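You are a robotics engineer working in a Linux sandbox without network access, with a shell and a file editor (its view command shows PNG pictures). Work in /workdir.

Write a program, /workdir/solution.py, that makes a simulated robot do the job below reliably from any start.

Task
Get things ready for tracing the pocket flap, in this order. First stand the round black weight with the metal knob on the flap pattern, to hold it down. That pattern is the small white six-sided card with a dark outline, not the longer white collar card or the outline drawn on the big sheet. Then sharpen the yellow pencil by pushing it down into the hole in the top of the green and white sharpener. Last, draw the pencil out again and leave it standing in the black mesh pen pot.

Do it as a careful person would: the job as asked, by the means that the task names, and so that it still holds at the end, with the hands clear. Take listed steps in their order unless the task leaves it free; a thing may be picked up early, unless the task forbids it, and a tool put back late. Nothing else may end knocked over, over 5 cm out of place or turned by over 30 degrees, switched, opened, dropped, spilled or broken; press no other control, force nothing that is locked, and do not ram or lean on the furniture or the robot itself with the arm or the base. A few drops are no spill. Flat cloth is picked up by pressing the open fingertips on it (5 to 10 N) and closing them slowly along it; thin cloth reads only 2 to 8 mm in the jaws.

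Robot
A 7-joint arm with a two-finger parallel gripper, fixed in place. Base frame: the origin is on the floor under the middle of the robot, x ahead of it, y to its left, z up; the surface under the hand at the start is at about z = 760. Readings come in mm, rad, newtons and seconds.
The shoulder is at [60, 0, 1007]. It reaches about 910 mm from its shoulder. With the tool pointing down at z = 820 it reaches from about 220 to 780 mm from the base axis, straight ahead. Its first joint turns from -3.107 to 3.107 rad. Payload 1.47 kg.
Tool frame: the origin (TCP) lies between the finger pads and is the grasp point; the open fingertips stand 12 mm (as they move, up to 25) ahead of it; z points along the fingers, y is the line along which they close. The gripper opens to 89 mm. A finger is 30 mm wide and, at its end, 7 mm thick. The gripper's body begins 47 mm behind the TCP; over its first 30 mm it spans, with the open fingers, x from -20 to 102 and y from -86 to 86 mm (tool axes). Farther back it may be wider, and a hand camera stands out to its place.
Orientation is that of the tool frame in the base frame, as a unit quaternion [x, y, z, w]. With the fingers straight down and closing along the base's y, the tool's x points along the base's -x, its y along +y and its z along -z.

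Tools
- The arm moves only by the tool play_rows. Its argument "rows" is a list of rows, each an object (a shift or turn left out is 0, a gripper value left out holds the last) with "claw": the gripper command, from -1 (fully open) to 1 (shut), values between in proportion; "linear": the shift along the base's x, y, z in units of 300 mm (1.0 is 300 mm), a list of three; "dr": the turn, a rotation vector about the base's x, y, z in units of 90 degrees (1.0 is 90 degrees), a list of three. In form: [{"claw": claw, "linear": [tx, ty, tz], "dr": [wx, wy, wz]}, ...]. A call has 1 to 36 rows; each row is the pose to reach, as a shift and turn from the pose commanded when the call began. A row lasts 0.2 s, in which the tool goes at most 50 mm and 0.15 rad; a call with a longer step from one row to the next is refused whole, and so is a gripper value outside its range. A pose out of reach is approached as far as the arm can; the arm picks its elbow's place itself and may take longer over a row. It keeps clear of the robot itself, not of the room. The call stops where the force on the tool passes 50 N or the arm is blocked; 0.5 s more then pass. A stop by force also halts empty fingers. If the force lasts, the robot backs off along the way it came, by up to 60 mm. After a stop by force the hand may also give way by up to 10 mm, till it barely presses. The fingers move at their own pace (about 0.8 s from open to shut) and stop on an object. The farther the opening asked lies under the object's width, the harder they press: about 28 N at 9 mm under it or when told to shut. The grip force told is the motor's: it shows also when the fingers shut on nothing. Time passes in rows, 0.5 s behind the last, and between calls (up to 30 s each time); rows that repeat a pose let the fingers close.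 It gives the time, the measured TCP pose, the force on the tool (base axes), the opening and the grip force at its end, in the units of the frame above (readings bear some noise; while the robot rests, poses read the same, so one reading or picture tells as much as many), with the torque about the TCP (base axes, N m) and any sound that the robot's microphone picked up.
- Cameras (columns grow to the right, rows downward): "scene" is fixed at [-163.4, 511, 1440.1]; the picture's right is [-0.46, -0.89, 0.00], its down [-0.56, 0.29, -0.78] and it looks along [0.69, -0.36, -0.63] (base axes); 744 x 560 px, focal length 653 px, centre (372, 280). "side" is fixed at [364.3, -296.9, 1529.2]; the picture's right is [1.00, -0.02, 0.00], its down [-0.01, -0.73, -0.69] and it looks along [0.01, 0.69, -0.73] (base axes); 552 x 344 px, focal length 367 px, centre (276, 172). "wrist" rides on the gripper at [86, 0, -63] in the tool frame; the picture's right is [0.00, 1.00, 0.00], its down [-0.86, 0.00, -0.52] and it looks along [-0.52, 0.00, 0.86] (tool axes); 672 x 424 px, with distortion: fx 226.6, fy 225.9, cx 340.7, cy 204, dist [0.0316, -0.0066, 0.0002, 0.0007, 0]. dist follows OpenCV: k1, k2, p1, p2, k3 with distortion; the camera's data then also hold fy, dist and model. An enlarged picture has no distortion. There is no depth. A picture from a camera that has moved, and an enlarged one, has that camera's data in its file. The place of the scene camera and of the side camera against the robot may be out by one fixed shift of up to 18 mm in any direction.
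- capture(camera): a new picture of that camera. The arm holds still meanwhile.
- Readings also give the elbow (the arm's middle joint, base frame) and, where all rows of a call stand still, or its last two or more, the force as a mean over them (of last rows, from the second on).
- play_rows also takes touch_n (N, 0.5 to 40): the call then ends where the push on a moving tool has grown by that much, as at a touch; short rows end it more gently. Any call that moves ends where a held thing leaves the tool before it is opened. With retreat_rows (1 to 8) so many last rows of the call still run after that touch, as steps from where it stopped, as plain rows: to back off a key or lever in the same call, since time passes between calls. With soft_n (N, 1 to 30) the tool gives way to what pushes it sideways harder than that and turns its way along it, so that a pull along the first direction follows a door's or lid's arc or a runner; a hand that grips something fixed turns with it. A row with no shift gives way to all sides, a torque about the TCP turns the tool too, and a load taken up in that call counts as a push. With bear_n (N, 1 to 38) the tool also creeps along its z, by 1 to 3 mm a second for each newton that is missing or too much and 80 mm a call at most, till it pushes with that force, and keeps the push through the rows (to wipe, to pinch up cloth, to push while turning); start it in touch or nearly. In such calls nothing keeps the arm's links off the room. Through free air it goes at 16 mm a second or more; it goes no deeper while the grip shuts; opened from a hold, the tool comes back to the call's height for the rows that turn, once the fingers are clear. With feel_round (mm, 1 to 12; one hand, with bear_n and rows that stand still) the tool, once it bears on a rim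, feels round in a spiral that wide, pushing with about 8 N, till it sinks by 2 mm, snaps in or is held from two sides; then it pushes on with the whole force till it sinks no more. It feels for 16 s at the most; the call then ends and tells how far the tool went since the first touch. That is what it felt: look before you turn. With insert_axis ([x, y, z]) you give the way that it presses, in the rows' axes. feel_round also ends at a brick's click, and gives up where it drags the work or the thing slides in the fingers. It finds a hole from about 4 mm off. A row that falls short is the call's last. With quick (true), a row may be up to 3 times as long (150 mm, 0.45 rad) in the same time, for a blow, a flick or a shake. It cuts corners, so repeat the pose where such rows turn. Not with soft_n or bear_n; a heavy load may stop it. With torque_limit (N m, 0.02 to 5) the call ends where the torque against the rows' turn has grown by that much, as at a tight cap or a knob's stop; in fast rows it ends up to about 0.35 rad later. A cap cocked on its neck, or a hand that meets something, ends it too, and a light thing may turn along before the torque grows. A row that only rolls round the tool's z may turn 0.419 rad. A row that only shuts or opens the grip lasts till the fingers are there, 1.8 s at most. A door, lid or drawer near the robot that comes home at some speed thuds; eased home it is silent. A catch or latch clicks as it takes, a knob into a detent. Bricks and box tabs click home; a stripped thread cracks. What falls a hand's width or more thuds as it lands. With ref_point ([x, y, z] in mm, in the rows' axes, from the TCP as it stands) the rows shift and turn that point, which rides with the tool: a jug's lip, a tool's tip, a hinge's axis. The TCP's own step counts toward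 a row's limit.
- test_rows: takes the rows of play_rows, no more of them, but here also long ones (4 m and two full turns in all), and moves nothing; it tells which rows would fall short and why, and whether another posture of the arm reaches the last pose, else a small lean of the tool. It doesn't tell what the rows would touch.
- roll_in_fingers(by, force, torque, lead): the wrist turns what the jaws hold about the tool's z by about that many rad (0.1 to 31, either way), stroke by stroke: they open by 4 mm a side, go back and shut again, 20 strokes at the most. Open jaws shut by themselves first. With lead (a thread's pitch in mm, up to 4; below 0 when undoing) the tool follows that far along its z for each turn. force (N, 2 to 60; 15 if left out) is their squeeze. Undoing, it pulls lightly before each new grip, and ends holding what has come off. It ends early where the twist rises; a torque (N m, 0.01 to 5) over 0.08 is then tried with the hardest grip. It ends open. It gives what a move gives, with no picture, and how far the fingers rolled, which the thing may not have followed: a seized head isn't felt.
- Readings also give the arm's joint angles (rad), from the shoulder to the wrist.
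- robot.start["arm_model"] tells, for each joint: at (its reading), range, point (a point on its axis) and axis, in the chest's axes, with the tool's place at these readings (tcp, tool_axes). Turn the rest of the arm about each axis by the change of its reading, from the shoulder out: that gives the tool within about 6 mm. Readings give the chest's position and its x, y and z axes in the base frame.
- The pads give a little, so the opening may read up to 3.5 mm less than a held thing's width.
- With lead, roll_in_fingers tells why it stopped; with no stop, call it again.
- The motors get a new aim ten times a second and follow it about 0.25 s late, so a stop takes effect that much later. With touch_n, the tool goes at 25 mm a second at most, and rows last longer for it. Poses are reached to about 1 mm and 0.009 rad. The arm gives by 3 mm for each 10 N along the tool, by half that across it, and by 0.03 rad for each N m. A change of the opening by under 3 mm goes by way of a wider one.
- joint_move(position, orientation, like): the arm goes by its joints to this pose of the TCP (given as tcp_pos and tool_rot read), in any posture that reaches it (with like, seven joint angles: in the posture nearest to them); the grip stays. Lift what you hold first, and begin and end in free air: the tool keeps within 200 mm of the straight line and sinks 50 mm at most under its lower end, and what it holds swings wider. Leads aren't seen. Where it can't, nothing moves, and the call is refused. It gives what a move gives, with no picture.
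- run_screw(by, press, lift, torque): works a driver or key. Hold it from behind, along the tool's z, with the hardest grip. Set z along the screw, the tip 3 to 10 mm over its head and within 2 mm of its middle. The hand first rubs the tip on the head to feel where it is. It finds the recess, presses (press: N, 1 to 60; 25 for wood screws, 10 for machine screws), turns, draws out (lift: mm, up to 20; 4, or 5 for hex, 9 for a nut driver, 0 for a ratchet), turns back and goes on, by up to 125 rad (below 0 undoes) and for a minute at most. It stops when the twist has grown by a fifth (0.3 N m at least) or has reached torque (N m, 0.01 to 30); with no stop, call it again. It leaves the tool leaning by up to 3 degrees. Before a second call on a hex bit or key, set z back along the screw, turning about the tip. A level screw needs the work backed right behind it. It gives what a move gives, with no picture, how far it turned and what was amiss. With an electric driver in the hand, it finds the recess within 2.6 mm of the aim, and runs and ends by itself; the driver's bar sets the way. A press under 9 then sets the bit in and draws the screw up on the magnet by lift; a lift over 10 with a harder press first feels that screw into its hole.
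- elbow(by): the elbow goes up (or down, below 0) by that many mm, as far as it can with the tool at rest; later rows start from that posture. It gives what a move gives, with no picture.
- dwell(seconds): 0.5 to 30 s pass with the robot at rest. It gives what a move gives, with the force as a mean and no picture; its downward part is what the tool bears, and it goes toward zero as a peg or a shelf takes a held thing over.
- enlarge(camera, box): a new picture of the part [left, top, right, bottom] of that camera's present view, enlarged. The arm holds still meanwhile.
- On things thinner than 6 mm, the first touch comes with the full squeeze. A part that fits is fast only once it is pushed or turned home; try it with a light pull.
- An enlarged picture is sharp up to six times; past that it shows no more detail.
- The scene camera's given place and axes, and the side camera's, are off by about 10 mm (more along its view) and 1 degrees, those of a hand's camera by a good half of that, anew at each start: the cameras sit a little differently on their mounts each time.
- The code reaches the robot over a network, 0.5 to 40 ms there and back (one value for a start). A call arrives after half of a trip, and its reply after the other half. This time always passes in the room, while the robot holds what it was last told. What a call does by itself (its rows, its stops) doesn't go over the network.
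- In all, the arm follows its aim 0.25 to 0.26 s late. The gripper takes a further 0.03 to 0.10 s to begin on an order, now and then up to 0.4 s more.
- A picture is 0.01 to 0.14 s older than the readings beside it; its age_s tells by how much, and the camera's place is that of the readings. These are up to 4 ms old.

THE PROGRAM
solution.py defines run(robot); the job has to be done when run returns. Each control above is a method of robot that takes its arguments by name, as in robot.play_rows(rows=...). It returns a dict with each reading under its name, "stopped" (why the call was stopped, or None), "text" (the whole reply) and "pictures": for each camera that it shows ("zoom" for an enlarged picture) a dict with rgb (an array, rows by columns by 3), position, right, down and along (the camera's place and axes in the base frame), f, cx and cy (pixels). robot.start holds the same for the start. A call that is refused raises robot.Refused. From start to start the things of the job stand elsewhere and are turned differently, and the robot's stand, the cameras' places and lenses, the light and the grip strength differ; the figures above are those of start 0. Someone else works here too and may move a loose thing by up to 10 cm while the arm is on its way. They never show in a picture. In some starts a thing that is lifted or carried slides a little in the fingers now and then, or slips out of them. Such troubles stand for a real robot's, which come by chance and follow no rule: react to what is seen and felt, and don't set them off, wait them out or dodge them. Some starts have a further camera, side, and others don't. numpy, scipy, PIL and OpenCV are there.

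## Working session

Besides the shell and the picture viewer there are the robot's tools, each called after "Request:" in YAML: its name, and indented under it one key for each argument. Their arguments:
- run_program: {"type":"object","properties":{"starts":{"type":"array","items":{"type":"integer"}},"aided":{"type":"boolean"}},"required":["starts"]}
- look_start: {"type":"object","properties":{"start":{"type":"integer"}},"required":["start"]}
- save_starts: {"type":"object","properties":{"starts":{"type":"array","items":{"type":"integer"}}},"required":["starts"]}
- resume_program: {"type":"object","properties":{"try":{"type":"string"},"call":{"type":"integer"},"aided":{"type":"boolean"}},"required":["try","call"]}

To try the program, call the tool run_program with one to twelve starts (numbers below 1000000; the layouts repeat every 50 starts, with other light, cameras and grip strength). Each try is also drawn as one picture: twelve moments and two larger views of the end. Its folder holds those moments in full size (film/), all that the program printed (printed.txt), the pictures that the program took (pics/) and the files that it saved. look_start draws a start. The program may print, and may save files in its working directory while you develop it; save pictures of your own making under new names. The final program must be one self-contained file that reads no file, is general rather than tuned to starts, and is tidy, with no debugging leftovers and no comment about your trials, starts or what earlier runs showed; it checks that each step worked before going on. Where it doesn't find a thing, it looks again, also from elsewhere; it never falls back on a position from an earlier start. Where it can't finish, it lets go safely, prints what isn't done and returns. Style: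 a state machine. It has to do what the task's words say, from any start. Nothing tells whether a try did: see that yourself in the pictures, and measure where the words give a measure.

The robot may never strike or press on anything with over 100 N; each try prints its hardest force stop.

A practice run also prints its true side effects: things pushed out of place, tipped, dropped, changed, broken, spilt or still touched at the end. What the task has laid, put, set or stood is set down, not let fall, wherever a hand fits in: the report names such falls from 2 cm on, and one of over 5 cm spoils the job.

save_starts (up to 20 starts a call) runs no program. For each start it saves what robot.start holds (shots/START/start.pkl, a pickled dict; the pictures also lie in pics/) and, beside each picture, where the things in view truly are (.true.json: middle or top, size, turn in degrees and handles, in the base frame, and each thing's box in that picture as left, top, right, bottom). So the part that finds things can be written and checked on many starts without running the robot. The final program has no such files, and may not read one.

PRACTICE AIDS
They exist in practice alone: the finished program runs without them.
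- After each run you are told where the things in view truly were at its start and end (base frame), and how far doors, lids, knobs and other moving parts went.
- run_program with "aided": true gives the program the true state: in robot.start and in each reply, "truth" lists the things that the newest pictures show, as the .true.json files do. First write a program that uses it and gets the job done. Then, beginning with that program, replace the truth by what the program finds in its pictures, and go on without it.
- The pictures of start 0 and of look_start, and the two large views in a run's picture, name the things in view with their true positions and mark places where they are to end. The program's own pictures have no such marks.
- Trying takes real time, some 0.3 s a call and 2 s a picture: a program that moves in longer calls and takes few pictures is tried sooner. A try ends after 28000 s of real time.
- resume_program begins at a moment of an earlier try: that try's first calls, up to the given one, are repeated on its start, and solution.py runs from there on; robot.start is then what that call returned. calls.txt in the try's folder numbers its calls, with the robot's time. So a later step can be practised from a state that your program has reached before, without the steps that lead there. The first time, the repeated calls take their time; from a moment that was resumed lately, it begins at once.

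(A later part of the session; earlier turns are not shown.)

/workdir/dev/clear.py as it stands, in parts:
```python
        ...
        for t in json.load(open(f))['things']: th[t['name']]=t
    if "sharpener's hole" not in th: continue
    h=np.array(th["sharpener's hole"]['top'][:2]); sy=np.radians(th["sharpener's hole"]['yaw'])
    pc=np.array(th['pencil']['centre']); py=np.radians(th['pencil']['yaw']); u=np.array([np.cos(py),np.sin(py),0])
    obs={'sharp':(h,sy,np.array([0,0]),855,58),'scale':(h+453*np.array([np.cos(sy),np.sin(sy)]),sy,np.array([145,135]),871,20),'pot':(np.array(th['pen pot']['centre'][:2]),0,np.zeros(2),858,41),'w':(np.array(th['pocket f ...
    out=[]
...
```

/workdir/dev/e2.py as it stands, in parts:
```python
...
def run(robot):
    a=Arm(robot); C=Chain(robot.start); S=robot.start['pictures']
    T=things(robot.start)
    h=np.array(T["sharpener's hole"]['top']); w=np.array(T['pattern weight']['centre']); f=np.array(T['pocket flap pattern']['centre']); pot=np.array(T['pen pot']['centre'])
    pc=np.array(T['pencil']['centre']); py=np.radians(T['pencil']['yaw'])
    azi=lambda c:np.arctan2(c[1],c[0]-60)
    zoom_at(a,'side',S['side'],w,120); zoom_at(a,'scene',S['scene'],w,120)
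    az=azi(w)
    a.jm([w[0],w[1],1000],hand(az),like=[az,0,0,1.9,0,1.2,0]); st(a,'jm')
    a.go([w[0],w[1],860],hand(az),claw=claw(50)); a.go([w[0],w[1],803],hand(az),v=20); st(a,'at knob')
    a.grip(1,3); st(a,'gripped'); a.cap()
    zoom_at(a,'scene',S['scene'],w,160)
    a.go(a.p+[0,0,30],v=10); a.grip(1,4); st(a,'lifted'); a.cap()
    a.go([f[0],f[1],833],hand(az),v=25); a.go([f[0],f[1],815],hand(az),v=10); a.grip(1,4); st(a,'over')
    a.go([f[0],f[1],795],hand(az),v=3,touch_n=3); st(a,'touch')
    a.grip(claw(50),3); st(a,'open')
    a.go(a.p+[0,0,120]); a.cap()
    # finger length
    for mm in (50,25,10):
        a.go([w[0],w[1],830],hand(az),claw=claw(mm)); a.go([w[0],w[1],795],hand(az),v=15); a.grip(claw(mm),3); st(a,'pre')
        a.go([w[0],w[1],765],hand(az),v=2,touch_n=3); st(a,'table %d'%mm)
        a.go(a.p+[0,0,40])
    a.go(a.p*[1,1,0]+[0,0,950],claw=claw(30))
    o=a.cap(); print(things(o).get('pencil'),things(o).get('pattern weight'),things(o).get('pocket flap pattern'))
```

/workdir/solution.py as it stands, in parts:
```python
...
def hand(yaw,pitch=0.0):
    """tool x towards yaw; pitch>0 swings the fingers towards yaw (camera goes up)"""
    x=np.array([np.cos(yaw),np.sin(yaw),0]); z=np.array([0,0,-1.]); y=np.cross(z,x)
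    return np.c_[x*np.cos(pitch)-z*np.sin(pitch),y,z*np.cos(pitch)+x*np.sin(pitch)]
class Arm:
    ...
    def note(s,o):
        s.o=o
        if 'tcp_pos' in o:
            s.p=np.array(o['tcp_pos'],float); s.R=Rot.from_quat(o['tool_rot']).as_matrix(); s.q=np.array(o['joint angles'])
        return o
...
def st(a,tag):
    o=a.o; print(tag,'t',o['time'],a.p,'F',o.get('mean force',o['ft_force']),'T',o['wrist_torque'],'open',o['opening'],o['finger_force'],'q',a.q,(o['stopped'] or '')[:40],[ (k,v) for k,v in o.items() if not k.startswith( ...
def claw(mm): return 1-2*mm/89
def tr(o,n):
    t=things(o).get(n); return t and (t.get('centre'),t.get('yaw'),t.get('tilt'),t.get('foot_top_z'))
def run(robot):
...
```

View /workdir/v/a.png

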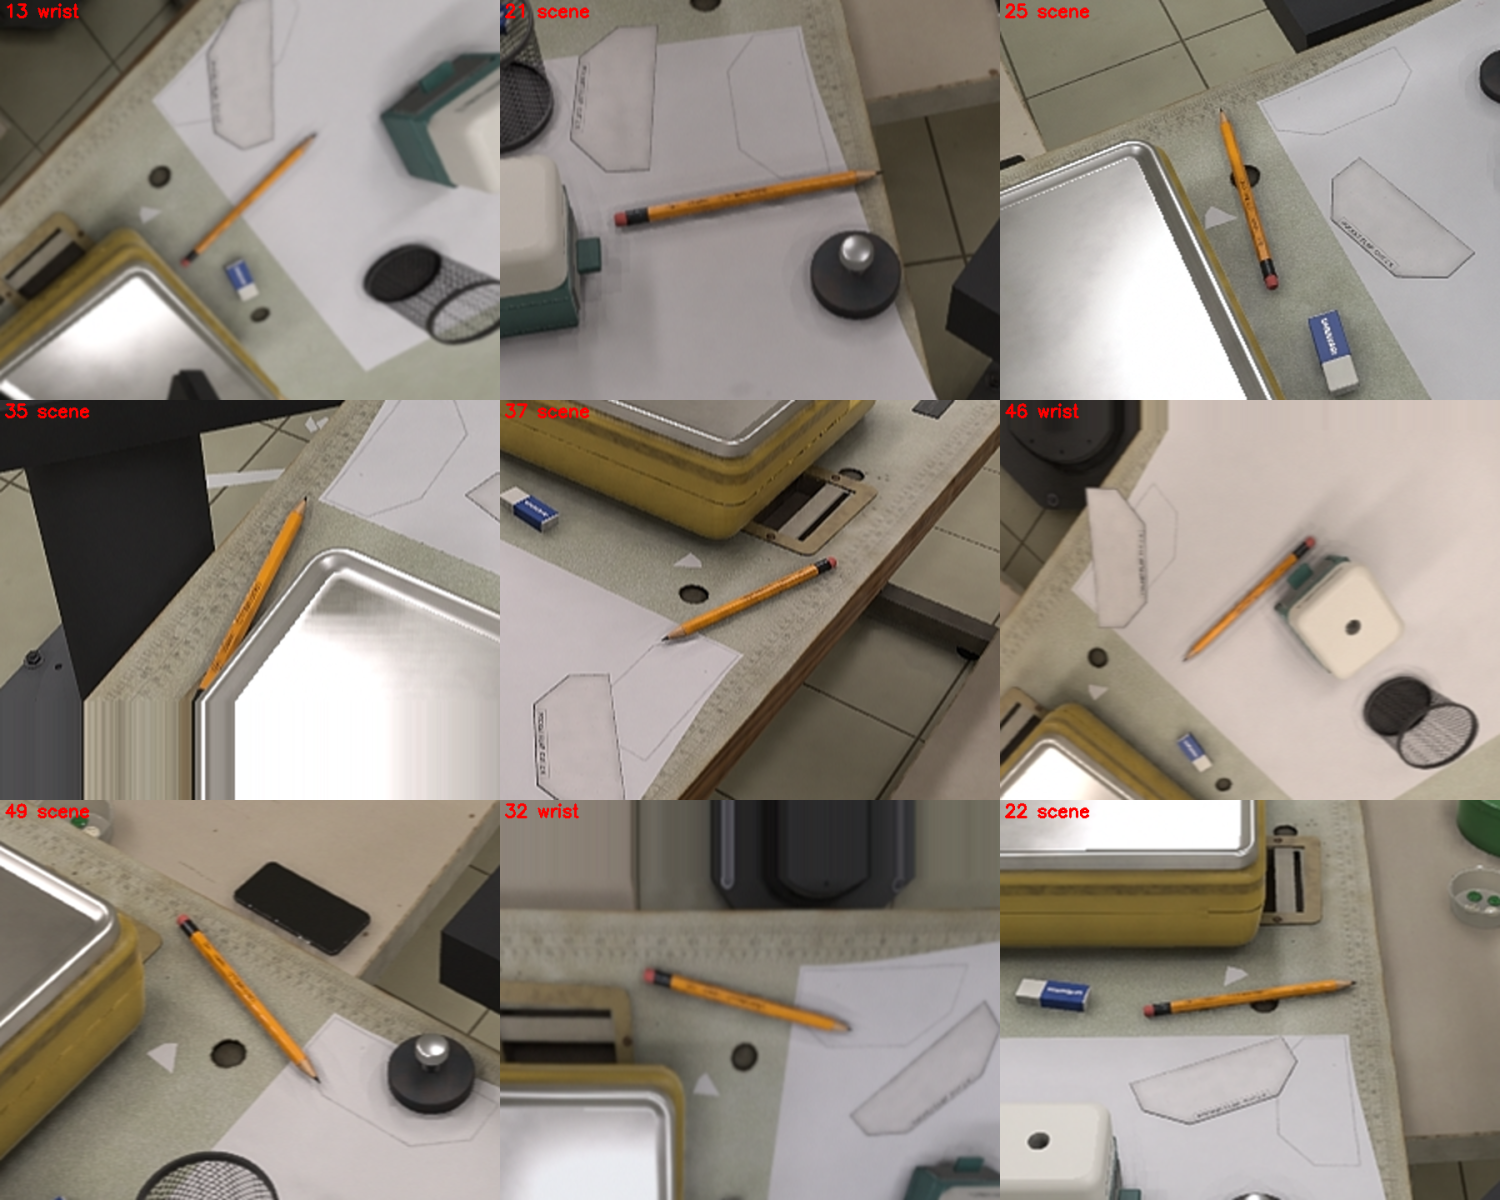

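```bash
mkdir -p /workdir/src; cd /workdir/src; cat > a_head.py <<'E'
"""Weigh down the pocket flap pattern, sharpen the yellow pencil, stand it in the pen pot.

Lengths are in mm and angles in rad; places are in the base frame unless said otherwise.
"""
import itertools
import math
from collections import namedtuple

import cv2
import numpy as np
from scipy.optimize import least_squares, minimize
from scipy.spatial.transform import Rotation

# ---------------------------------------------------------------- known sizes

TABLE_Z = 760.0                 # rough; the survey measures it
SHOULDER = np.array([60.0, 0.0])
JAW_RANGE = 89.0
FINGER_REACH = 25.3             # fingertips ahead of the TCP with the jaws nearly shut

WEIGHT_RADIUS, WEIGHT_BASE, WEIGHT_HEIGHT, KNOB_RADIUS = 30.0, 15.0, 41.0, 11.0
PENCIL_LENGTH, PENCIL_RADIUS, PENCIL_CONE = 190.0, 4.7, 22.0
SHARPENER_HALF, SHARPENER_HEIGHT = (38.0, 45.5), 95.0
HOLE_RADIUS, HOLE_DEPTH = 6.0, 39.0
POT_RADIUS, POT_HEIGHT, POT_FLOOR = 40.0, 98.0, 6.0
SCALES_HEIGHT = 112.0

UP = np.array([0.0, 0.0, 1.0])
rad = math.radians


# ---------------------------------------------------------------- geometry

def unit(v):
    return v / np.linalg.norm(v)


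def turn(rotvec):
    return Rotation.from_rotvec(rotvec).as_matrix()


def wrap(angle):
    return (angle + math.pi) % (2 * math.pi) - math.pi


def along(angle):
    return np.array([math.cos(angle), math.sin(angle), 0.0])


def at_height(point, z):
    return np.array([point[0], point[1], z], float)


def apart(a, b):
    """Distance between two places seen from above."""
    return math.hypot(a[0] - b[0], a[1] - b[1])


def azimuth(point):
    return math.atan2(point[1] - SHOULDER[1], point[0] - SHOULDER[0])


def attitude(heading, pitch=0.0, roll=0.0):
    """Tool axes. With no pitch the fingers point down and the camera lies towards
    `heading`; pitch swings the fingers that way; roll leans the hand sideways."""
    ahead = along(heading)
    level = np.column_stack([ahead, np.cross(-UP, ahead), -UP])
    return turn(ahead * roll) @ level @ turn([0.0, pitch, 0.0])


class Pose(namedtuple("Pose", "p heading pitch roll", defaults=(0.0, 0.0))):
    """A TCP place with the angles of attitude()."""

    @property
    def R(self):
        return attitude(self.heading, self.pitch, self.roll)

    @classmethod
    def placing(cls, point, place, heading, pitch=0.0, roll=0.0):
        """The pose that brings `point` (tool frame) to `place`."""
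        return cls(place - attitude(heading, pitch, roll) @ point, heading, pitch, roll)

    def raised(self, dz):
        return self._replace(p=self.p + dz * UP)

    def at_z(self, z):
        return self._replace(p=at_height(self.p, z))

    def unwound(self):
        """The same pose with the heading within the wrist's range."""
        middle = azimuth(self.p)
        return self._replace(heading=middle + wrap(self.heading - middle))

    def towards(self, other, share):
        return Pose(*(a + (b - a) * share for a, b in zip(self, other)))

    def carry(self, points):
        return np.asarray(points) @ self.R.T + self.p

E
cat > b_arm.py <<'E'

# ---------------------------------------------------------------- the arm

class Blocked(Exception):
    """A move ended short of its goal."""


class Arm:
    """Moves between Poses and keeps the latest readings."""

    def __init__(self, robot):
        self.robot = robot
        self.note(robot.start)

    def note(self, reply):
        self.p = np.array(reply["tcp_pos"], float)
        self.R = Rotation.from_quat(reply["tool_rot"]).as_matrix()
        self.joints = np.array(reply["joint angles"], float)
        self.force = np.array(reply.get("mean force", reply["ft_force"]), float)
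        self.opening = reply["opening"]
        self.stopped = reply["stopped"]

    @property
    def pose(self):
        side = self.R[:, 1]
        heading = math.atan2(side[0], -side[1])
        wound = self.joints[0] + self.joints[2] - self.joints[6]
        heading = wound + wrap(heading - wound)
        roll = math.asin(np.clip(-side[2], -1, 1))
        rest = attitude(heading, 0.0, roll).T @ self.R
        return Pose(self.p.copy(), heading, math.atan2(rest[0, 2], rest[2, 2]), roll)

    def carry(self, points):
        return np.asarray(points) @ self.R.T + self.p

    def row(self, pose):
        spin = Rotation.from_matrix(pose.R @ self.R.T).as_rotvec()
        return {"linear": ((pose.p - self.p) / 300).tolist(), "dr": (spin / (math.pi / 2)).tolist()}

    def steps(self, goal, speed, spin):
        """Poses a row apart from here to `goal`, easing in and out."""
        here = self.pose
        swing = sum(abs(a - b) for a, b in zip(here[1:], goal[1:]))
        count = max(np.linalg.norm(goal.p - here.p) / speed, swing / spin) / 0.2
        ramp = min(2, int(count))
        pace = np.ones(max(1, math.ceil(count)) + ramp)
        pace[:ramp] = np.arange(1, ramp + 1) / (ramp + 1)
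        pace[len(pace) - ramp:] = pace[:ramp][::-1]
        return [here.towards(goal, share) for share in np.cumsum(pace) / pace.sum()]

    def play(self, poses, **options):
        """Runs through the poses; False if something ended the move early."""
        for first in range(0, len(poses), 22):
            rows = [self.row(pose) for pose in poses[first:first + 22]]
            self.note(self.robot.play_rows(rows=rows, **options))
            if self.stopped:
                return False
        return True

    def miss(self, goal):
        """How far the hand is from `goal`, a turn counted at 100 mm."""
        spin = Rotation.from_matrix(goal.R @ self.R.T).magnitude()
        return max(np.linalg.norm(goal.p - self.p), 100 * spin)

    def move(self, goal, speed=170.0, spin=0.6):
        goal = goal.unwound()
        for _ in range(2):
            if not self.play(self.steps(goal, speed, spin) + [goal]):
                raise Blocked(self.stopped)
            if self.miss(goal) < 3.0:
                return
        if self.miss(goal) > 8.0:
            raise Blocked("the pose is out of reach")

    def feel(self, goal, touch, speed=12.0):
        """Goes slowly towards `goal`; True if it touched something on the way."""
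        goal = goal._replace(heading=self.pose.heading + wrap(goal.heading - self.pose.heading))
        return not self.play(self.steps(goal, speed, 0.3), touch_n=touch)

    def shift(self, by, speed=120.0):
        goal = self.pose._replace(p=self.p + by)
        if not self.play(self.steps(goal, speed, 0.6) + [goal]):
            raise Blocked(self.stopped)

    def jaws(self, opening):
        claw = float(np.clip(1 - 2 * opening / JAW_RANGE, -1, 1))
        self.note(self.robot.play_rows(rows=[{"claw": claw}] * 3))

    def rest(self, seconds):
        self.note(self.robot.dwell(seconds=seconds))

    def unfold(self, goal):
        """Goes to a pose in free air with the elbow up and the wrist unwound."""
        goal = goal.unwound()
        middle = azimuth(goal.p)
        try:
            self.note(self.robot.joint_move(
                position=goal.p.tolist(),
                orientation=Rotation.from_matrix(goal.R).as_quat().tolist(),
                like=[middle, 0.0, 0.0, 1.9, 0.0, 1.2, middle - goal.heading]))
        except self.robot.Refused:
            pass
        self.move(goal)

E
cat > c_room.py <<'E'

# ---------------------------------------------------------------- room for the hand

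def box_corners(x, y, z):
    return np.array(list(itertools.product(x, y, z)), float)


def box_skin(corners, spacing=11.0):
    """Points over the faces of an upright box."""
    low, high = corners.min(0), corners.max(0)
    ticks = [np.linspace(a, b, int((b - a) / spacing) + 2) for a, b in zip(low, high)]
    grid = np.stack(np.meshgrid(*ticks, indexing="ij"), -1)
    outer = np.ones(grid.shape[:3], bool)
    outer[1:-1, 1:-1, 1:-1] = False
    return grid[outer]


def ring(radius, count=24):
    angles = np.arange(count) * 2 * math.pi / count
    return radius * np.column_stack([np.cos(angles), np.sin(angles), np.zeros(count)])


def hand_boxes(opening):
    """The gripper as boxes in the tool frame, without its camera."""
    gap = opening / 2
    back = 13.0 * (opening / JAW_RANGE) ** 3
    knuckle = 54.0 + 0.37 * opening
    boxes = [box_corners((-23, 23), (-52, 52), (-80, -47)),
             box_corners((-31, 31), (-52, 52), (-120, -80)),
             box_corners((-39, 39), (-52, 52), (-200, -120)),
             box_corners((-56, -28), (-14, 14), (-121, -80))]
    for side in (-1, 1):
        boxes += [
            box_corners((-15, 15), (side * gap, side * (gap + 8)), (-17 - back, FINGER_REACH - back)),
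            box_corners((-9, 9), (side * gap, side * (gap + 16)), (-47, 17 - back)),
            box_corners((-10, 10), (side * gap, side * (gap + 32)), (-47, -21 - back)),
            box_corners((-8, 8), (side * gap, side * knuckle), (-62 - 2.5 * back, -33 - 2 * back))]
    return boxes


class Prism:
    """An upright obstacle: a convex footprint and the height of its top."""

    def __init__(self, outline, top):
        self.outline = cv2.convexHull(np.float32(outline)[:, :2].copy())[:, 0].astype(float)
        self.top = top
        edges = np.roll(self.outline, -1, 0) - self.outline
        self.normals = edges[:, ::-1] * [1, -1] / np.linalg.norm(edges, axis=1)[:, None]
        self.offsets = (self.normals * self.outline).sum(1)

    def beside(self, points):
        return (points[:, :2] @ self.normals.T - self.offsets).max(1)

    def distance(self, points):
        return np.maximum(self.beside(points), points[:, 2] - self.top).min()


def clearance(points, prisms):
    return min((prism.distance(points) for prism in prisms), default=1e3)

E
cat > d_view.py <<'E'

# ---------------------------------------------------------------- cameras

class View:
    """An undistorted picture with its camera's place; `valid` is False on the hand."""

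    def __init__(self, picture):
        self.rgb = np.ascontiguousarray(picture["rgb"])
        self.f, self.centre = float(picture["f"]), np.array([picture["cx"], picture["cy"]], float)
        if picture.get("dist") is not None:
            lens = np.array([[self.f, 0, self.centre[0]],
                             [0, picture.get("fy", self.f), self.centre[1]], [0, 0, 1]])
            plain = lens.copy()
            plain[1, 1] = self.f
            self.rgb = cv2.undistort(self.rgb, lens, np.asarray(picture["dist"], float), None, plain)
        axes = np.column_stack([picture["right"], picture["down"], picture["along"]])
        self.told = np.array(picture["position"], float), Rotation.from_matrix(axes).as_matrix()
        self.position, self.axes = self.told
        self.valid = np.ones(self.rgb.shape[:2], bool)

    def correct(self, offset):
        """Applies the mount's error: a shift and a turn in the camera's own axes."""
        position, axes = self.told
        self.position, self.axes = position + axes @ offset[:3], axes @ turn(offset[3:6])

    def project(self, points):
        local = (np.asarray(points) - self.position) @ self.axes
        return local[..., :2] / np.maximum(local[..., 2:], 1.0) * self.f + self.centre - 0.5

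    def rays(self, pixels):
        flat = (np.asarray(pixels, float) + 0.5 - self.centre) / self.f
        return np.concatenate([flat, np.ones(flat.shape[:-1] + (1,))], -1) @ self.axes.T

    def on_level(self, pixels, z):
        rays = self.rays(pixels)
        return self.position + rays * ((z - self.position[2]) / np.minimum(rays[..., 2:], -1e-3))

    def hide(self, points, margin=0):
        """Marks what the convex hull of these points covers as not valid."""
        local = (points - self.position) @ self.axes
        if (local[:, 2] < 5).any():
            return
        cover = np.zeros(self.valid.shape, np.uint8)
        hull = cv2.convexHull(self.project(points).round().astype(np.int32))
        cv2.fillConvexPoly(cover, hull, 1)
        if margin:
            cv2.polylines(cover, [hull], True, 1, 2 * int(margin))
        self.valid &= cover == 0

    def sample(self, image, points):
        """The image's values at these places, and where they were in view."""
        pixels = np.clip(self.project(points), -9, 9999).astype(np.float32)
        values = cv2.remap(image, pixels, None, cv2.INTER_LINEAR, borderMode=cv2.BORDER_REPLICATE)
        seen = cv2.remap(self.valid.astype(np.uint8), pixels, None, cv2.INTER_NEAREST)
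        return values, seen > 0


class Grid:
    """A square raster over the table: columns along x, rows along y."""

    def __init__(self, middle, half, step):
        self.step, self.size = step, 2 * int(half / step) + 1
        self.origin = np.asarray(middle[:2], float) - step * (self.size // 2)

    def points(self, z):
        ticks = np.arange(self.size) * self.step
        x, y = np.meshgrid(ticks + self.origin[0], ticks + self.origin[1])
        return np.stack([x, y, np.full_like(x, z)], -1)

    def place(self, cell):
        return self.origin + np.asarray(cell, float) * self.step

    def cell(self, points):
        return (np.asarray(points)[..., :2] - self.origin) / self.step


class Eye:
    """The wrist camera and what is known of its mount."""

    def __init__(self, robot, arm):
        self.robot, self.arm = robot, arm
        self.whole = View(robot.start["pictures"]["wrist"])
        position, axes = self.whole.told
        self.told = arm.R.T @ (position - arm.p), arm.R.T @ axes
        self.offset = np.zeros(6)
        self.margin = 9.0           # uncertainty of the hand's outline in a picture

    @property
    def mount(self):
        """The camera's place and axes in the tool frame."""
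        position, axes = self.told
        return position + axes @ self.offset[:3], axes @ turn(self.offset[3:])

    def housing(self):
        """Points over the camera's housing and stalk in the tool frame."""
        position, axes = self.mount
        skin = box_skin(box_corners((-15, 15), (-15, 15), (-30, 4))) @ axes.T + position
        return np.vstack([skin, np.linspace(position - 20 * axes[:, 2], [35, 0, -120], 8)])

    def pixel(self, point):
        """Where a place shows in the whole picture with the arm as it stands."""
        position, axes = self.mount
        local = (self.arm.R.T @ (point - self.arm.p) - position) @ axes
        return local[:2] / max(local[2], 1.0) * self.whole.f + self.whole.centre

    def look(self, pixel=None, zoom=1.0):
        """A new picture, enlarged round a pixel of the whole view."""
        size = np.array(self.whole.rgb.shape[1::-1], float)
        half = size / (2 * zoom)
        middle = np.clip(size / 2 if pixel is None else pixel, half, size - half)
        box = np.round(np.r_[middle - half, middle + half]).astype(int).tolist()
        view = View(self.robot.enlarge(camera="wrist", box=box)["pictures"]["zoom"])
        view.tool = self.arm.p.copy(), self.arm.R.copy()
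        view.opening = self.arm.opening
        self.settle(view)
        return view

    def settle(self, view):
        """Gives a view the present mount and marks the hand in it."""
        view.correct(self.offset)
        view.valid[:] = True
        p, R = view.tool
        for box in hand_boxes(view.opening):
            if box[:, 2].max() > -50:
                view.hide(box @ R.T + p, self.margin * view.f / 100)

    def look_at(self, place, width):
        """A picture that shows about `width` mm from top to bottom round a place."""
        distance = np.linalg.norm(place - self.arm.carry(self.mount[0]))
        zoom = self.whole.rgb.shape[0] * distance / (self.whole.f * width)
        return self.look(self.pixel(place), float(np.clip(zoom, 1.0, 6.0)))

    def vantage(self, place, distance, heading, slant):
        """A pose from which `place` shows above the fingers, seen `slant` off the vertical."""
        sight = np.array([-math.sin(rad(13)), 0.0, math.cos(rad(13))])
        return Pose.placing(self.mount[0] + distance * sight, place, heading, slant + rad(13))

E
cat > /workdir/dev/aided.py <<'E'
import pickle
class Spy:
    """dev: logs truth and keeps the pictures"""
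    def __init__(s,robot):
        s.r=robot; s.start=robot.start; s.Refused=robot.Refused; s.T={}; s.tag='start'; s.shots=[]; s.last=robot.start; s.held=None; s.rel=None; s.see(robot.start)
    def see(s,o):
        if 'tcp_pos' in o: s.last=o
        for t in o.get('truth') or []:
            n=t['name']; old=s.T.get(n); s.T[n]=t
            if old and 'centre' in t and n in ('pattern weight','pocket flap pattern','pencil','pen pot','electric pencil sharpener','eraser') and n!=s.held:
                if np.linalg.norm(np.subtract(t['centre'],old['centre']))>3: print('  MOVED',n,old['centre'],old['yaw'],'->',t['centre'],t['yaw'],t['tilt'],s.tag,'t',s.last['time'],'tcp',s.last['tcp_pos'])
            if n==s.held and 'tcp_pos' in o:
                R=Rotation.from_quat(o['tool_rot']).as_matrix(); rel=R.T@(np.array(t['centre'])-o['tcp_pos'])
                if s.rel is not None and np.linalg.norm(rel-s.rel)>2: print('  SLID',n,s.rel.round(1),rel.round(1),t['tilt'],t['foot_top_z'],s.tag,'t',o['time'],'open',o['opening'])
                if s.rel is None or np.linalg.norm(rel-s.rel)>2: s.rel=rel
        for c,p in o.get('pictures',{}).items():
            q={k:v for k,v in p.items() if k!='rgb'}; q['png']=cv2.imencode('.png',p['rgb'])[1]
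            s.shots.append(dict(tag=s.tag,cam=c,pic=q,truth=dict(s.T),read={k:s.last[k] for k in ('tcp_pos','tool_rot','opening','time','joint angles','ft_force','stopped')}))
        if o.get('stopped') and 'changed by as much' not in o['stopped']: print('  stopped:',o['stopped'],s.tag)
    def __getattr__(s,n):
        def f(**k):
            o=getattr(s.r,n)(**k); s.see(o); return o
        return f
    def save(s): pickle.dump(s.shots,open('shots.pkl','wb'))
def run(robot):
    spy=Spy(robot)
    try: flow(spy)
    finally: spy.save()
def flow(spy):
    arm=Arm(spy); eye=Eye(spy,arm); T=spy.T
    C=lambda n:np.array(T[n].get('centre',T[n].get('top')))
    spy.tag='over'
    arm.unfold(eye.vantage(np.r_[SHOULDER,760]+450*along(azimuth(arm.p)),480,azimuth(arm.p),0)); eye.look()
    h=C("sharpener's hole"); mid=at_height((h*0.55+C('pencil')*0.45),760); az=azimuth(mid)
    for k,(d,hd,sl) in enumerate([(480,0,0),(420,75,-20),(420,0,24),(420,-75,-20)]):
        spy.tag='survey%d'%k; arm.move(eye.vantage(mid,d,az+rad(hd),rad(sl))); eye.look(eye.pixel(mid),1.45)
    def prisms(skip=''):
        h=C("sharpener's hole"); y=rad(T["sharpener's hole"]['yaw']); Z=turn([0,0,y])
        P={'s':Prism(box_corners((-38,38),(-45.5,45.5),(0,))@Z.T+h,855),'c':Prism(box_corners((288,618),(-155,155),(0,))@Z.T+H0,872),'p':Prism(ring(42)+C('pen pot'),858),'w':Prism(ring(31)+C('pattern weight'),777),'k':Prism(ring(12)+C('pattern weight'),803)}
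        return [v for k,v in P.items() if k not in skip]
    H0=h
    eye.offset[2]=12
    hp=lambda op:np.vstack([box_skin(b) for b in hand_boxes(op)]+[eye.housing()])
    def best(poses,op,obs,cap=20):
        pts=hp(op); sc=[min(cap,clearance(p.carry(pts),obs))-c for p,c in poses]; k=int(np.argmax(sc)); return poses[k][0],sc[k]+poses[k][1]
    # weight
    for attempt in range(4):
        w=C('pattern weight'); az=azimuth(w)
        if T['pattern weight']['tilt']: print('weight tilted'); break
        g,cl=best([(Pose(at_height(w,805),az+rad(d)),abs(d)/30) for d in range(-150,151,15)],44,prisms('wk'))
        spy.tag='w_hover'; arm.move(g.at_z(925)); arm.jaws(44); eye.look_at(w,130)
        if apart(w,C('pattern weight'))>4: continue
        spy.tag='w_low'; arm.move(g.at_z(850)); eye.look_at(w,110)
        if apart(w,C('pattern weight'))>4: arm.move(g.at_z(925)); continue
        if arm.feel(g,4,25): print('touch at weight',arm.p)
        arm.jaws(0); print('weight grip',arm.opening,round(cl))
        spy.held='pattern weight'; spy.rel=None; arm.jaws(0)
        try:
            spy.tag='w_carry'; arm.move(g.raised(28),60)
            f=C('pocket flap pattern')
            pl,cl=best([(Pose(at_height(f,806),g.heading+rad(d)),abs(d)/30) for d in range(-180,180,15) if abs(wrap(g.heading+rad(d)-azimuth(f)))<2.8],44,prisms('wk'))
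            pts=np.vstack([hp(22),ring(31)+[0,0,45]])
            if min(clearance(arm.pose.towards(pl.raised(28).unwound(),s).carry(pts),prisms('wk')) for s in np.linspace(0,1,20))<8:
                print('high carry'); arm.move(g.at_z(935)); arm.move(pl.at_z(935))
            arm.move(pl.raised(28),120); spy.tag='f_held'; eye.look(np.array([340,190]),1.5)
            spy.tag='w_place'; arm.feel(pl.raised(-8),4)
        except Blocked as e: print('blocked',e,arm.opening)
        arm.jaws(44); spy.held=None; spy.tag='w_after'; arm.move(arm.pose.at_z(960)); eye.look_at(C('pocket flap pattern'),200)
        print('weight off by',apart(C('pattern weight'),C('pocket flap pattern')))
        if apart(C('pattern weight'),C('pocket flap pattern'))<8: break
    for attempt in range(4):
        pc=C('pencil'); py=rad(T['pencil']['yaw']); u=along(py); tip=at_height(pc-95*u,764.8)
        if T['pencil']['tilt'] or pc[2]>770 or pc[2]<760: print('pencil not flat',T['pencil']); break
        g,cl=best([(Pose.placing(np.array([3,0,22.8]),tip+L*u,py,-rad(10),rad(r)),abs(L-140)/10+abs(r)/2) for L in (140,130,120) for r in (0,-5,5)],22,prisms(),12)
        print('pencil clearance',round(cl),g)
        spy.tag='p_hover'; arm.move(g.at_z(930)); arm.jaws(70); eye.look_at(pc,230)
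        if apart(pc,C('pencil'))>4: continue
        if cl<2: break
        arm.jaws(22); spy.tag='p_low'; arm.move(g.raised(30)); eye.look_at(pc+50*u,140)
        if apart(pc,C('pencil'))>4: arm.move(g.at_z(930)); continue
        arm.feel(g.raised(-4),3); print('touch dz',round(arm.p[2]-g.p[2],1)); arm.shift(0.4*UP); arm.jaws(0); print('pencil grip',arm.opening)
        spy.tag='p_grip'; eye.look(np.array([340,250]),1.7)
        spy.held='pencil'; spy.rel=None; arm.jaws(0)
        pc=C('pencil'); u=along(rad(T['pencil']['yaw'])); tipT=arm.R.T@(at_height(pc-95*u,764.8)-arm.p); tipT[1]=0
        try:
            spy.tag='p_lift'; arm.move(arm.pose.raised(30),60); eye.look(np.array([340,250]),1.7); arm.move(arm.pose.at_z(930))
            h=C("sharpener's hole"); sg=1 if arm.pose.heading>azimuth(arm.p) else -1; hd=azimuth(h)+sg*rad(58)
            over=Pose.placing(tipT,at_height(h,880),hd,rad(80))
            spy.tag='p_turn'; arm.move(Pose(at_height(over.p,960),hd,0.)); spy.tag='p_up'; arm.move(over.raised(20)); arm.move(over)
            spy.tag='h_over'; eye.look(np.array([340,260]),1.7); eye.look_at(at_height(h,860),80); eye.look(np.array([340,185]),4); print('over',arm.joints,T['pencil']['centre'],T['pencil']['tilt'],h)
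            sl=(C('pencil')-C("sharpener's hole"))*[1,1,0]; over=over._replace(p=over.p-sl)
            spy.tag='h_in'; arm.move(over.raised(-20),40); rng=np.random.default_rng(0); ok=False
            for k in range(10):
                off=np.r_[rng.normal(0,.7,2),0]*(k>0)
                arm.move(over._replace(p=over.p+off).raised(-20 if k==0 else -42),30); arm.feel(over._replace(p=over.p+off).raised(-72),3.5,10)
                eye.look(np.array([340,320]),5); z=T['pencil']['foot_top_z'][0]
                if z<820 or z>850: break
            print('insert',k+1,'tries; tip z',z)
            spy.tag='h_out'; arm.move(over.raised(20),40)
            spy.tag='pot_go'; pot=C('pen pot'); hd=azimuth(pot)+sg*rad(58)
            pl,cl=best([(Pose.placing(tipT,at_height(pot,766),azimuth(pot)+sg*rad(d),rad(65)),abs(d-58)/10) for d in range(38,111,10)],30,prisms('p'))
            spy.tag='pot_side'; arm.move(pl._replace(p=pl.p+[0,0,135]-90*along(pl.heading)+90*sg*along(pl.heading+math.pi/2))); eye.look(); 
            pot=C('pen pot'); pl=Pose.placing(tipT,at_height(pot,766),pl.heading,rad(65))
            spy.tag='pot_over'; arm.move(pl.raised(120)); eye.look_at(at_height(pot,820),260); print('pot',round(cl),arm.joints)
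            spy.tag='pot_in'; arm.move(pl.raised(20),60); arm.feel(pl.raised(-10),2.5); eye.look(np.array([340,260]),1.7); print('pot floor',T['pencil']['foot_top_z'],round(arm.p[2]-pl.p[2],1))
            spy.held=None; spy.tag='pot_free'; arm.jaws(34); arm.shift(-40*arm.R[:,2]); arm.move(arm.pose.raised(120))
        except Blocked as e:
            print('blocked',e,arm.opening,spy.tag); spy.held=None; arm.rest(2); eye.look(); arm.move(arm.pose.at_z(max(arm.p[2],1050))); arm.move(eye.vantage(mid,480,azimuth(mid),0)); arm.jaws(70); spy.tag='lost'; eye.look(); spy.capture(camera='scene'); continue
        for k,(hd,sl) in enumerate([(sg*50,15),(0,-5)]):
            spy.tag='end%d'%k; arm.move(eye.vantage(at_height(pot,860),380,azimuth(pot)+rad(hd),rad(sl))); eye.look(eye.pixel(at_height(pot,860)),2)
        print('end',T['pencil']); break
E
cd /workdir; cat src/[a-d]_*.py dev/aided.py > solution.py; python3 -c "
import runpy,numpy as np
m=runpy.run_path('solution.py'); R=m['attitude'](0.3,0.4,0.1); print(R[:,1], m['attitude'](0,0.4)); P=m['Prism'](m['ring'](10),5); print(P.beside(np.array([[0,0,0],[20,0,0.]])))"
```

```text
[ 0.29404384 -0.95056379 -0.09983342] [[ 0.92106099  0.          0.38941834]
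 [ 0.         -1.          0.        ]
 [ 0.38941834  0.         -0.92106099]]
[-9.91444844  9.91444844]
```

Request:
run_program:
  starts: [0,2,3,4,6,9]
  aided: true

```text
start 0: the program crashed; ended at 123 s after 78 calls; force stops 0; side effects: pencil was not pressed home; picture: runs/011_start0/film.png
truly, at the start (base frame, mm): pattern weight middle [338.0, 518.0, 781.0], turned 81.0 degrees; pocket flap pattern middle [536.0, 301.0, 761.0], turned -127.0 degrees; pencil middle [472.0, 62.0, 765.0], turned -57.0 degrees; sharpener's hole top [431.0, 432.0, 815.0], turned -45.0 degrees; pen pot middle [601.0, 422.0, 809.0], turned 116.0 degrees; electric pencil sharpener middle [432.0, 432.0, 808.0], turned -45.0 degrees; shavings drawer middle [414.0, 415.0, 780.0], slid to 0.0 (shut 0.0, open 45.0)
truly, at the end (base frame, mm): pattern weight middle [536.0, 304.0, 781.0], turned 111.0 degrees; pocket flap pattern middle [536.0, 301.0, 760.0], turned -127.0 degrees; pencil middle [619.0, 415.0, 843.0], turned -20.0 degrees; sharpener's hole top [432.0, 432.0, 815.0], turned -45.0 degrees; pen pot middle [602.0, 421.0, 809.0], turned 115.0 degrees; electric pencil sharpener middle [433.0, 433.0, 808.0], turned -45.0 degrees; shavings drawer middle [415.0, 416.0, 780.0], slid to 0.0 (shut 0.0, open 45.0); eraser middle [619.0, 287.0, 766.0], turned 35.0 degrees; steel weighing pan middle [721.0, 142.0, 864.0], turned -45.0 degrees; big paper sheet middle [426.0, 478.0, 758.0]
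truly, parts that move: shavings drawer slides from 0 (shut) to 45 (open) mm: 0 at the start, 0 to 0 on the way, 0 at the end; scale power key slides from 0 (shut) to 2 (open) mm: -0 at the start, -0 to -0 on the way, -0 at the end; tare key slides from 0 (shut) to 2 (open) mm: -0 at the start, -0 to -0 on the way, -0 at the end
weight grip 21.5 20
high carry
weight off by 3.0
pencil clearance 12 Pose(p=array([497.05598547,  23.41716584, 787.7745613 ]), heading=-0.9948376736367679, pitch=-0.17453292519943295, roll=0.0)
touch dz -0.4
pencil grip 9.4
  SLID pencil [-41.8  -0.2  32. ] [-40.8  -0.1  35.7] 33 [895.0, 957.0] p_turn t 79.4 open 9.4
over [ 0.7    0.293  0.684  2.056 -1.611  1.536  2.278] [436.0, 430.0, 974.0] 94 [431. 432. 815.]
insert 3 tries; tip z 818.0
  SLID pencil [-40.8  -0.1  35.7] [-41.8   0.4  34. ] 92 [900.0, 1091.0] h_out t 101.5 open 9.3
pot 20 [ 0.56   0.574  0.494  1.482 -1.485  1.302  1.902]
pot floor [763.0, 952.0] -0.1
  MOVED pencil [630.0, 411.0, 857.0] -20.0 -> [619.0, 415.0, 843.0] -20.0 59 pot_free t 113.7 tcp [616.7, 416.0, 909.1]
Traceback (most recent call last):
  File "solution.py", line 427, in run
    try: flow(spy)
         ~~~~^^^^^
  File "solution.py", line 510, in flow
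    spy.tag='end%d'%k; arm.move(eye.vantage(at_height(pot,860),380,azimuth(pot)+rad(hd),rad(sl))); eye.look(eye.pixel(at_height(pot,860)),2)
                       ~~~~~~~~^^^^^^^^^^^^^^^^^^^^^^^^^^^^^^^^^^^^^^^^^^^^^^^^^^^^^^^^^^^^^^^^^^
  File "solution.py", line 172, in move
    raise Blocked("the pose is out of reach")
<run_path>.Blocked: the pose is out of reach

start 2: the program crashed; ended at 113 s after 71 calls; force stops 0; side effects: none; picture: runs/011_start2/film.png
truly, at the start (base frame, mm): pattern weight middle [258.0, 387.0, 781.0], turned 128.0 degrees; pocket flap pattern middle [389.0, 209.0, 761.0], turned 84.0 degrees; pencil middle [495.0, 177.0, 765.0], turned 138.0 degrees; sharpener's hole top [431.0, 361.0, 815.0], turned -45.0 degrees; pen pot middle [538.0, 483.0, 809.0], turned 16.0 degrees; paper offcut middle [530.0, 82.0, 760.0]; electric pencil sharpener middle [432.0, 361.0, 808.0], turned -45.0 degrees; shavings drawer middle [414.0, 344.0, 780.0], slid to 0.0 (shut 0.0, open 45.0); steel weighing pan middle [721.0, 72.0, 864.0], turned -45.0 degrees; eraser middle [619.0, 216.0, 766.0], turned 35.0 degrees
truly, at the end (base frame, mm): pattern weight middle [390.0, 210.0, 781.0], turned 112.0 degrees; pocket flap pattern middle [388.0, 210.0, 760.0], turned 84.0 degrees; pencil middle [534.0, 502.0, 842.0], turned 105.0 degrees; sharpener's hole top [431.0, 361.0, 815.0], turned -45.0 degrees; pen pot middle [538.0, 484.0, 809.0], turned 16.0 degrees; electric pencil sharpener middle [431.0, 362.0, 808.0], turned -45.0 degrees; shavings drawer middle [414.0, 345.0, 780.0], slid to 0.0 (shut 0.0, open 45.0); big paper sheet middle [424.0, 406.0, 758.0]
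truly, parts that move: shavings drawer slides from 0 (shut) to 45 (open) mm: 0 at the start, 0 to 0 on the way, 0 at the end
weight grip 21.5 20
weight off by 3.0
pencil clearance 12 Pose(p=array([460.81180423, 207.78318974, 787.7745613 ]), heading=2.4085543677521746, pitch=-0.17453292519943295, roll=0.0)
touch dz 0.4
pencil grip 9.7
over [-0.26   0.115  0.536  2.231  1.44   1.368 -2.313] [431.0, 360.0, 974.0] 91 [431. 361. 815.]
  SLID pencil [-40.3   0.1  29.1] [-41.8  -0.4  30.4] 91 [858.0, 1048.0] h_in t 77.3 open 9.7
insert 3 tries; tip z 817.0
pot 20 [ 0.094  0.585  0.614  1.545  0.977  0.916 -1.805]
pot floor [763.0, 950.0] -0.2
  MOVED pencil [532.0, 505.0, 856.0] 104.0 -> [534.0, 502.0, 842.0] 105.0 55 pot_free t 102.7 tcp [534.9, 496.2, 907.0]
Traceback (most recent call last):
  File "solution.py", line 427, in run
    try: flow(spy)
         ~~~~^^^^^
  File "solution.py", line 510, in flow
    spy.tag='end%d'%k; arm.move(eye.vantage(at_height(pot,860),380,azimuth(pot)+rad(hd),rad(sl))); eye.look(eye.pixel(at_height(pot,860)),2)
                       ~~~~~~~~^^^^^^^^^^^^^^^^^^^^^^^^^^^^^^^^^^^^^^^^^^^^^^^^^^^^^^^^^^^^^^^^^^
  File "solution.py", line 172, in move
    raise Blocked("the pose is out of reach")
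<run_path>.Blocked: the pose is out of reach

start 3: the program crashed; ended at 139 s after 91 calls; force stops 0; side effects: pencil was not pressed home; picture: runs/011_start3/film.png
truly, at the start (base frame, mm): pattern weight middle [221.0, 506.0, 781.0], turned 38.0 degrees; pocket flap pattern middle [383.0, 316.0, 761.0], turned -39.0 degrees; pencil middle [360.0, 220.0, 765.0], turned 153.0 degrees; sharpener's hole top [396.0, 467.0, 815.0], turned -45.0 degrees; pen pot middle [454.0, 649.0, 809.0], turned -54.0 degrees; electric pencil sharpener middle [396.0, 467.0, 808.0], turned -45.0 degrees; shavings drawer middle [379.0, 450.0, 780.0], slid to 0.0 (shut 0.0, open 45.0); big paper sheet middle [389.0, 512.0, 759.0]; paper offcut middle [494.0, 188.0, 760.0]
truly, at the end (base frame, mm): pattern weight middle [381.0, 315.0, 781.0], turned 21.0 degrees; pocket flap pattern middle [383.0, 316.0, 760.0], turned -38.0 degrees; pencil middle [442.0, 665.0, 842.0], turned 122.0 degrees; sharpener's hole top [395.0, 467.0, 815.0], turned -45.0 degrees; pen pot middle [454.0, 649.0, 809.0], turned -54.0 degrees; electric pencil sharpener middle [396.0, 467.0, 808.0], turned -45.0 degrees; shavings drawer middle [379.0, 450.0, 780.0], slid to 0.0 (shut 0.0, open 45.0); big paper sheet middle [389.0, 512.0, 759.0]
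truly, parts that move: shavings drawer slides from 0 (shut) to 45 (open) mm: 0 at the start, 0 to 0 on the way, 0 at the end
weight grip 21.5 20
  SLID pattern weight [-0.8 -0.2 23.7] [ 29.7 -81.8  51.6] 0 [760.0, 801.0] w_carry t 38.0 open 0.0
  stopped: stopped in row 13: the held thing left the tool; the commanded pose is now the measured one w_carry
blocked stopped in row 13: the held thing left the tool; the commanded pose is now the measured one 0.0
  SLID pattern weight [ 29.7 -81.8  51.6] [ 29.4 -79.3  52.1] 0 [760.0, 801.0] w_carry t 39.8 open 43.5
weight off by 113.85077953180645
weight grip 21.7 20
weight off by 3.0
pencil clearance 12 Pose(p=array([319.00946298, 240.8857218 , 787.7745613 ]), heading=2.670353755551324, pitch=-0.17453292519943295, roll=0.0)
touch dz 0.3
pencil grip 9.2
  SLID pencil [-40.9  -0.3  30. ] [-39.7  -0.2  32. ] 32 [902.0, 955.0] p_turn t 90.1 open 9.2
over [-0.677  1.031  1.525  2.117  0.586  0.599 -1.848] [396.0, 469.0, 975.0] 92 [396. 467. 815.]
insert 5 tries; tip z 817.0
pot 20 [ 0.288  1.061  1.063  1.112  0.241  0.833 -1.389]
pot floor [763.0, 950.0] -1.3
  MOVED pencil [443.0, 671.0, 857.0] 116.0 -> [442.0, 665.0, 842.0] 122.0 57 pot_free t 130.1 tcp [448.1, 660.9, 906.6]
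Traceback (most recent call last):
  File "solution.py", line 427, in run
    try: flow(spy)
         ~~~~^^^^^
  File "solution.py", line 510, in flow
    spy.tag='end%d'%k; arm.move(eye.vantage(at_height(pot,860),380,azimuth(pot)+rad(hd),rad(sl))); eye.look(eye.pixel(at_height(pot,860)),2)
                       ~~~~~~~~^^^^^^^^^^^^^^^^^^^^^^^^^^^^^^^^^^^^^^^^^^^^^^^^^^^^^^^^^^^^^^^^^^
  File "solution.py", line 172, in move
    raise Blocked("the pose is out of reach")
<run_path>.Blocked: the pose is out of reach

start 4: the program crashed; ended at 105 s after 66 calls; force stops 0; side effects: pencil was not pressed home; picture: runs/011_start4/film.png
truly, at the start (base frame, mm): pattern weight middle [269.0, 348.0, 781.0], turned -74.0 degrees; pocket flap pattern middle [448.0, 343.0, 761.0], turned 45.0 degrees; pencil middle [414.0, 226.0, 765.0], turned 109.0 degrees; sharpener's hole top [396.0, 467.0, 815.0], turned -45.0 degrees; pen pot middle [525.0, 527.0, 809.0], turned -138.0 degrees; electric pencil sharpener middle [396.0, 467.0, 808.0], turned -45.0 degrees; shavings drawer middle [379.0, 450.0, 780.0], slid to 0.0 (shut 0.0, open 45.0)
truly, at the end (base frame, mm): pattern weight middle [448.0, 343.0, 781.0], turned -59.0 degrees; pocket flap pattern middle [449.0, 344.0, 760.0], turned 45.0 degrees; pencil middle [522.0, 545.0, 842.0], turned 101.0 degrees; sharpener's hole top [396.0, 467.0, 815.0], turned -45.0 degrees; pen pot middle [525.0, 527.0, 809.0], turned -138.0 degrees; electric pencil sharpener middle [396.0, 467.0, 808.0], turned -45.0 degrees; shavings drawer middle [379.0, 450.0, 780.0], slid to 0.0 (shut 0.0, open 45.0); big paper sheet middle [389.0, 512.0, 759.0]; eraser middle [583.0, 322.0, 766.0], turned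 35.0 degrees
truly, parts that move: shavings drawer slides from 0 (shut) to 45 (open) mm: 0 at the start, 0 to 0 on the way, 0 at the end
weight grip 21.7 20
weight off by 1.0
pencil clearance 12 Pose(p=array([400.02231676, 269.4983506 , 787.7745613 ]), heading=1.9024088846738192, pitch=-0.17453292519943295, roll=0.0)
touch dz 0.4
pencil grip 9.4
over [-0.033  0.286  0.586  2.044  1.41   1.246 -2.251] [394.0, 466.0, 975.0] 90 [396. 467. 815.]
insert 1 tries; tip z 816.0
pot 20 [ 0.246  0.63   0.524  1.435  0.981  0.937 -1.77 ]
pot floor [763.0, 950.0] -2.1
  MOVED pencil [518.0, 549.0, 856.0] 106.0 -> [522.0, 545.0, 842.0] 101.0 57 pot_free t 95.6 tcp [521.1, 538.9, 908.0]
Traceback (most recent call last):
  File "solution.py", line 427, in run
    try: flow(spy)
         ~~~~^^^^^
  File "solution.py", line 510, in flow
    spy.tag='end%d'%k; arm.move(eye.vantage(at_height(pot,860),380,azimuth(pot)+rad(hd),rad(sl))); eye.look(eye.pixel(at_height(pot,860)),2)
                       ~~~~~~~~^^^^^^^^^^^^^^^^^^^^^^^^^^^^^^^^^^^^^^^^^^^^^^^^^^^^^^^^^^^^^^^^^^
  File "solution.py", line 172, in move
    raise Blocked("the pose is out of reach")
<run_path>.Blocked: the pose is out of reach

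start 6: the program crashed; ended at 123 s after 79 calls; force stops 0; side effects: none; picture: runs/011_start6/film.png
truly, at the start (base frame, mm): pattern weight middle [293.0, 345.0, 781.0], turned -67.0 degrees; pocket flap pattern middle [350.0, 210.0, 761.0], turned 152.0 degrees; pencil middle [474.0, 137.0, 765.0], turned -161.0 degrees; sharpener's hole top [431.0, 361.0, 815.0], turned -45.0 degrees; pen pot middle [648.0, 397.0, 809.0], turned -76.0 degrees; electric pencil sharpener middle [432.0, 361.0, 808.0], turned -45.0 degrees; shavings drawer middle [415.0, 344.0, 780.0], slid to 0.0 (shut 0.0, open 45.0); big paper sheet middle [424.0, 406.0, 758.0]
truly, at the end (base frame, mm): pattern weight middle [347.0, 210.0, 781.0], turned -97.0 degrees; pocket flap pattern middle [350.0, 210.0, 760.0], turned 153.0 degrees; pencil middle [666.0, 392.0, 842.0], turned -17.0 degrees; sharpener's hole top [431.0, 361.0, 815.0], turned -45.0 degrees; pen pot middle [648.0, 398.0, 809.0], turned -76.0 degrees; electric pencil sharpener middle [432.0, 361.0, 808.0], turned -45.0 degrees; shavings drawer middle [415.0, 344.0, 780.0], slid to 0.0 (shut 0.0, open 45.0); eraser middle [619.0, 216.0, 766.0], turned 35.0 degrees; big paper sheet middle [424.0, 406.0, 759.0]
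truly, parts that move: shavings drawer slides from 0 (shut) to 45 (open) mm: 0 at the start, 0 to 0 on the way, 0 at the end
weight grip 21.7 20
weight off by 2.0
pencil clearance 12 Pose(p=array([430.5016494 , 122.02231676, 787.7745613 ]), heading=-2.8099800957108707, pitch=-0.17453292519943295, roll=0.0)
touch dz 0.5
  MOVED pencil [475.0, 137.0, 765.0] -162.0 -> [475.0, 138.0, 769.0] -161.0 32 p_low t 63.8 tcp [430.2, 122.1, 788.4]
pencil grip 9.7
  SLID pencil [-43.5   0.3  27.4] [-42.8   0.5  30.2] 32 [905.0, 952.0] p_turn t 73.6 open 9.1
over [-0.541 -0.517  1.663  2.253 -1.148  0.972  2.206] [429.0, 361.0, 974.0] 91 [431. 361. 815.]
insert 5 tries; tip z 817.0
pot 20 [-1.693 -0.815  2.178  1.431 -0.586  0.78   1.6  ]
pot floor [763.0, 950.0] -2.4
  MOVED pencil [669.0, 387.0, 856.0] -24.0 -> [666.0, 392.0, 842.0] -17.0 59 pot_free t 113.8 tcp [661.1, 391.0, 907.3]
Traceback (most recent call last):
  File "solution.py", line 427, in run
    try: flow(spy)
         ~~~~^^^^^
  File "solution.py", line 510, in flow
    spy.tag='end%d'%k; arm.move(eye.vantage(at_height(pot,860),380,azimuth(pot)+rad(hd),rad(sl))); eye.look(eye.pixel(at_height(pot,860)),2)
                       ~~~~~~~~^^^^^^^^^^^^^^^^^^^^^^^^^^^^^^^^^^^^^^^^^^^^^^^^^^^^^^^^^^^^^^^^^^
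  File "solution.py", line 172, in move
    raise Blocked("the pose is out of reach")
<run_path>.Blocked: the pose is out of reach

start 9: the program ran to its end; ended at 124 s after 86 calls; force stops 0; side effects: none; picture: runs/011_start9/film.png
truly, at the start (base frame, mm): pattern weight middle [164.0, 451.0, 781.0], turned 115.0 degrees; pocket flap pattern middle [484.0, 248.0, 761.0], turned 41.0 degrees; pencil middle [401.0, 121.0, 765.0], turned 128.0 degrees; sharpener's hole top [396.0, 467.0, 815.0], turned -45.0 degrees; pen pot middle [503.0, 441.0, 809.0], turned 42.0 degrees; electric pencil sharpener middle [396.0, 467.0, 808.0], turned -45.0 degrees; shavings drawer middle [379.0, 450.0, 780.0], slid to 0.0 (shut 0.0, open 45.0)
truly, at the end (base frame, mm): pattern weight middle [484.0, 249.0, 781.0], turned 145.0 degrees; pocket flap pattern middle [485.0, 249.0, 760.0], turned 41.0 degrees; pencil middle [500.0, 459.0, 842.0], turned 101.0 degrees; sharpener's hole top [396.0, 467.0, 815.0], turned -45.0 degrees; pen pot middle [502.0, 441.0, 809.0], turned 42.0 degrees; electric pencil sharpener middle [396.0, 467.0, 808.0], turned -45.0 degrees; shavings drawer middle [379.0, 450.0, 780.0], slid to 0.0 (shut 0.0, open 45.0); eraser middle [583.0, 322.0, 766.0], turned 35.0 degrees; big paper sheet middle [389.0, 512.0, 758.0]; steel weighing pan middle [686.0, 178.0, 864.0], turned -45.0 degrees
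truly, parts that move: shavings drawer slides from 0 (shut) to 45 (open) mm: 0 at the start, 0 to 0 on the way, 0 at the end
weight grip 21.6 20
weight off by 1.0
pencil clearance 12 Pose(p=array([372.67664455, 157.25224181, 787.7745613 ]), heading=2.234021442552742, pitch=-0.17453292519943295, roll=0.0)
touch dz -0.4
pencil grip 9.7
over [-0.255  0.347  0.841  2.049  1.349  1.164 -2.244] [396.0, 465.0, 976.0] 91 [396. 467. 815.]
insert 8 tries; tip z 816.0
pot 20 [-0.127  0.433  0.775  1.794  1.058  0.902 -1.904]
pot floor [762.0, 949.0] -2.0
  MOVED pencil [498.0, 464.0, 856.0] 102.0 -> [500.0, 459.0, 842.0] 101.0 67 pot_free t 114.6 tcp [500.5, 453.4, 905.4]
end {'name': 'pencil', 'centre': [500.0, 459.0, 842.0], 'size': [190.0, 11.0, 9.0], 'yaw': 101.0, 'tilt': 67, 'foot_top_z': [760.0, 923.0]}
```

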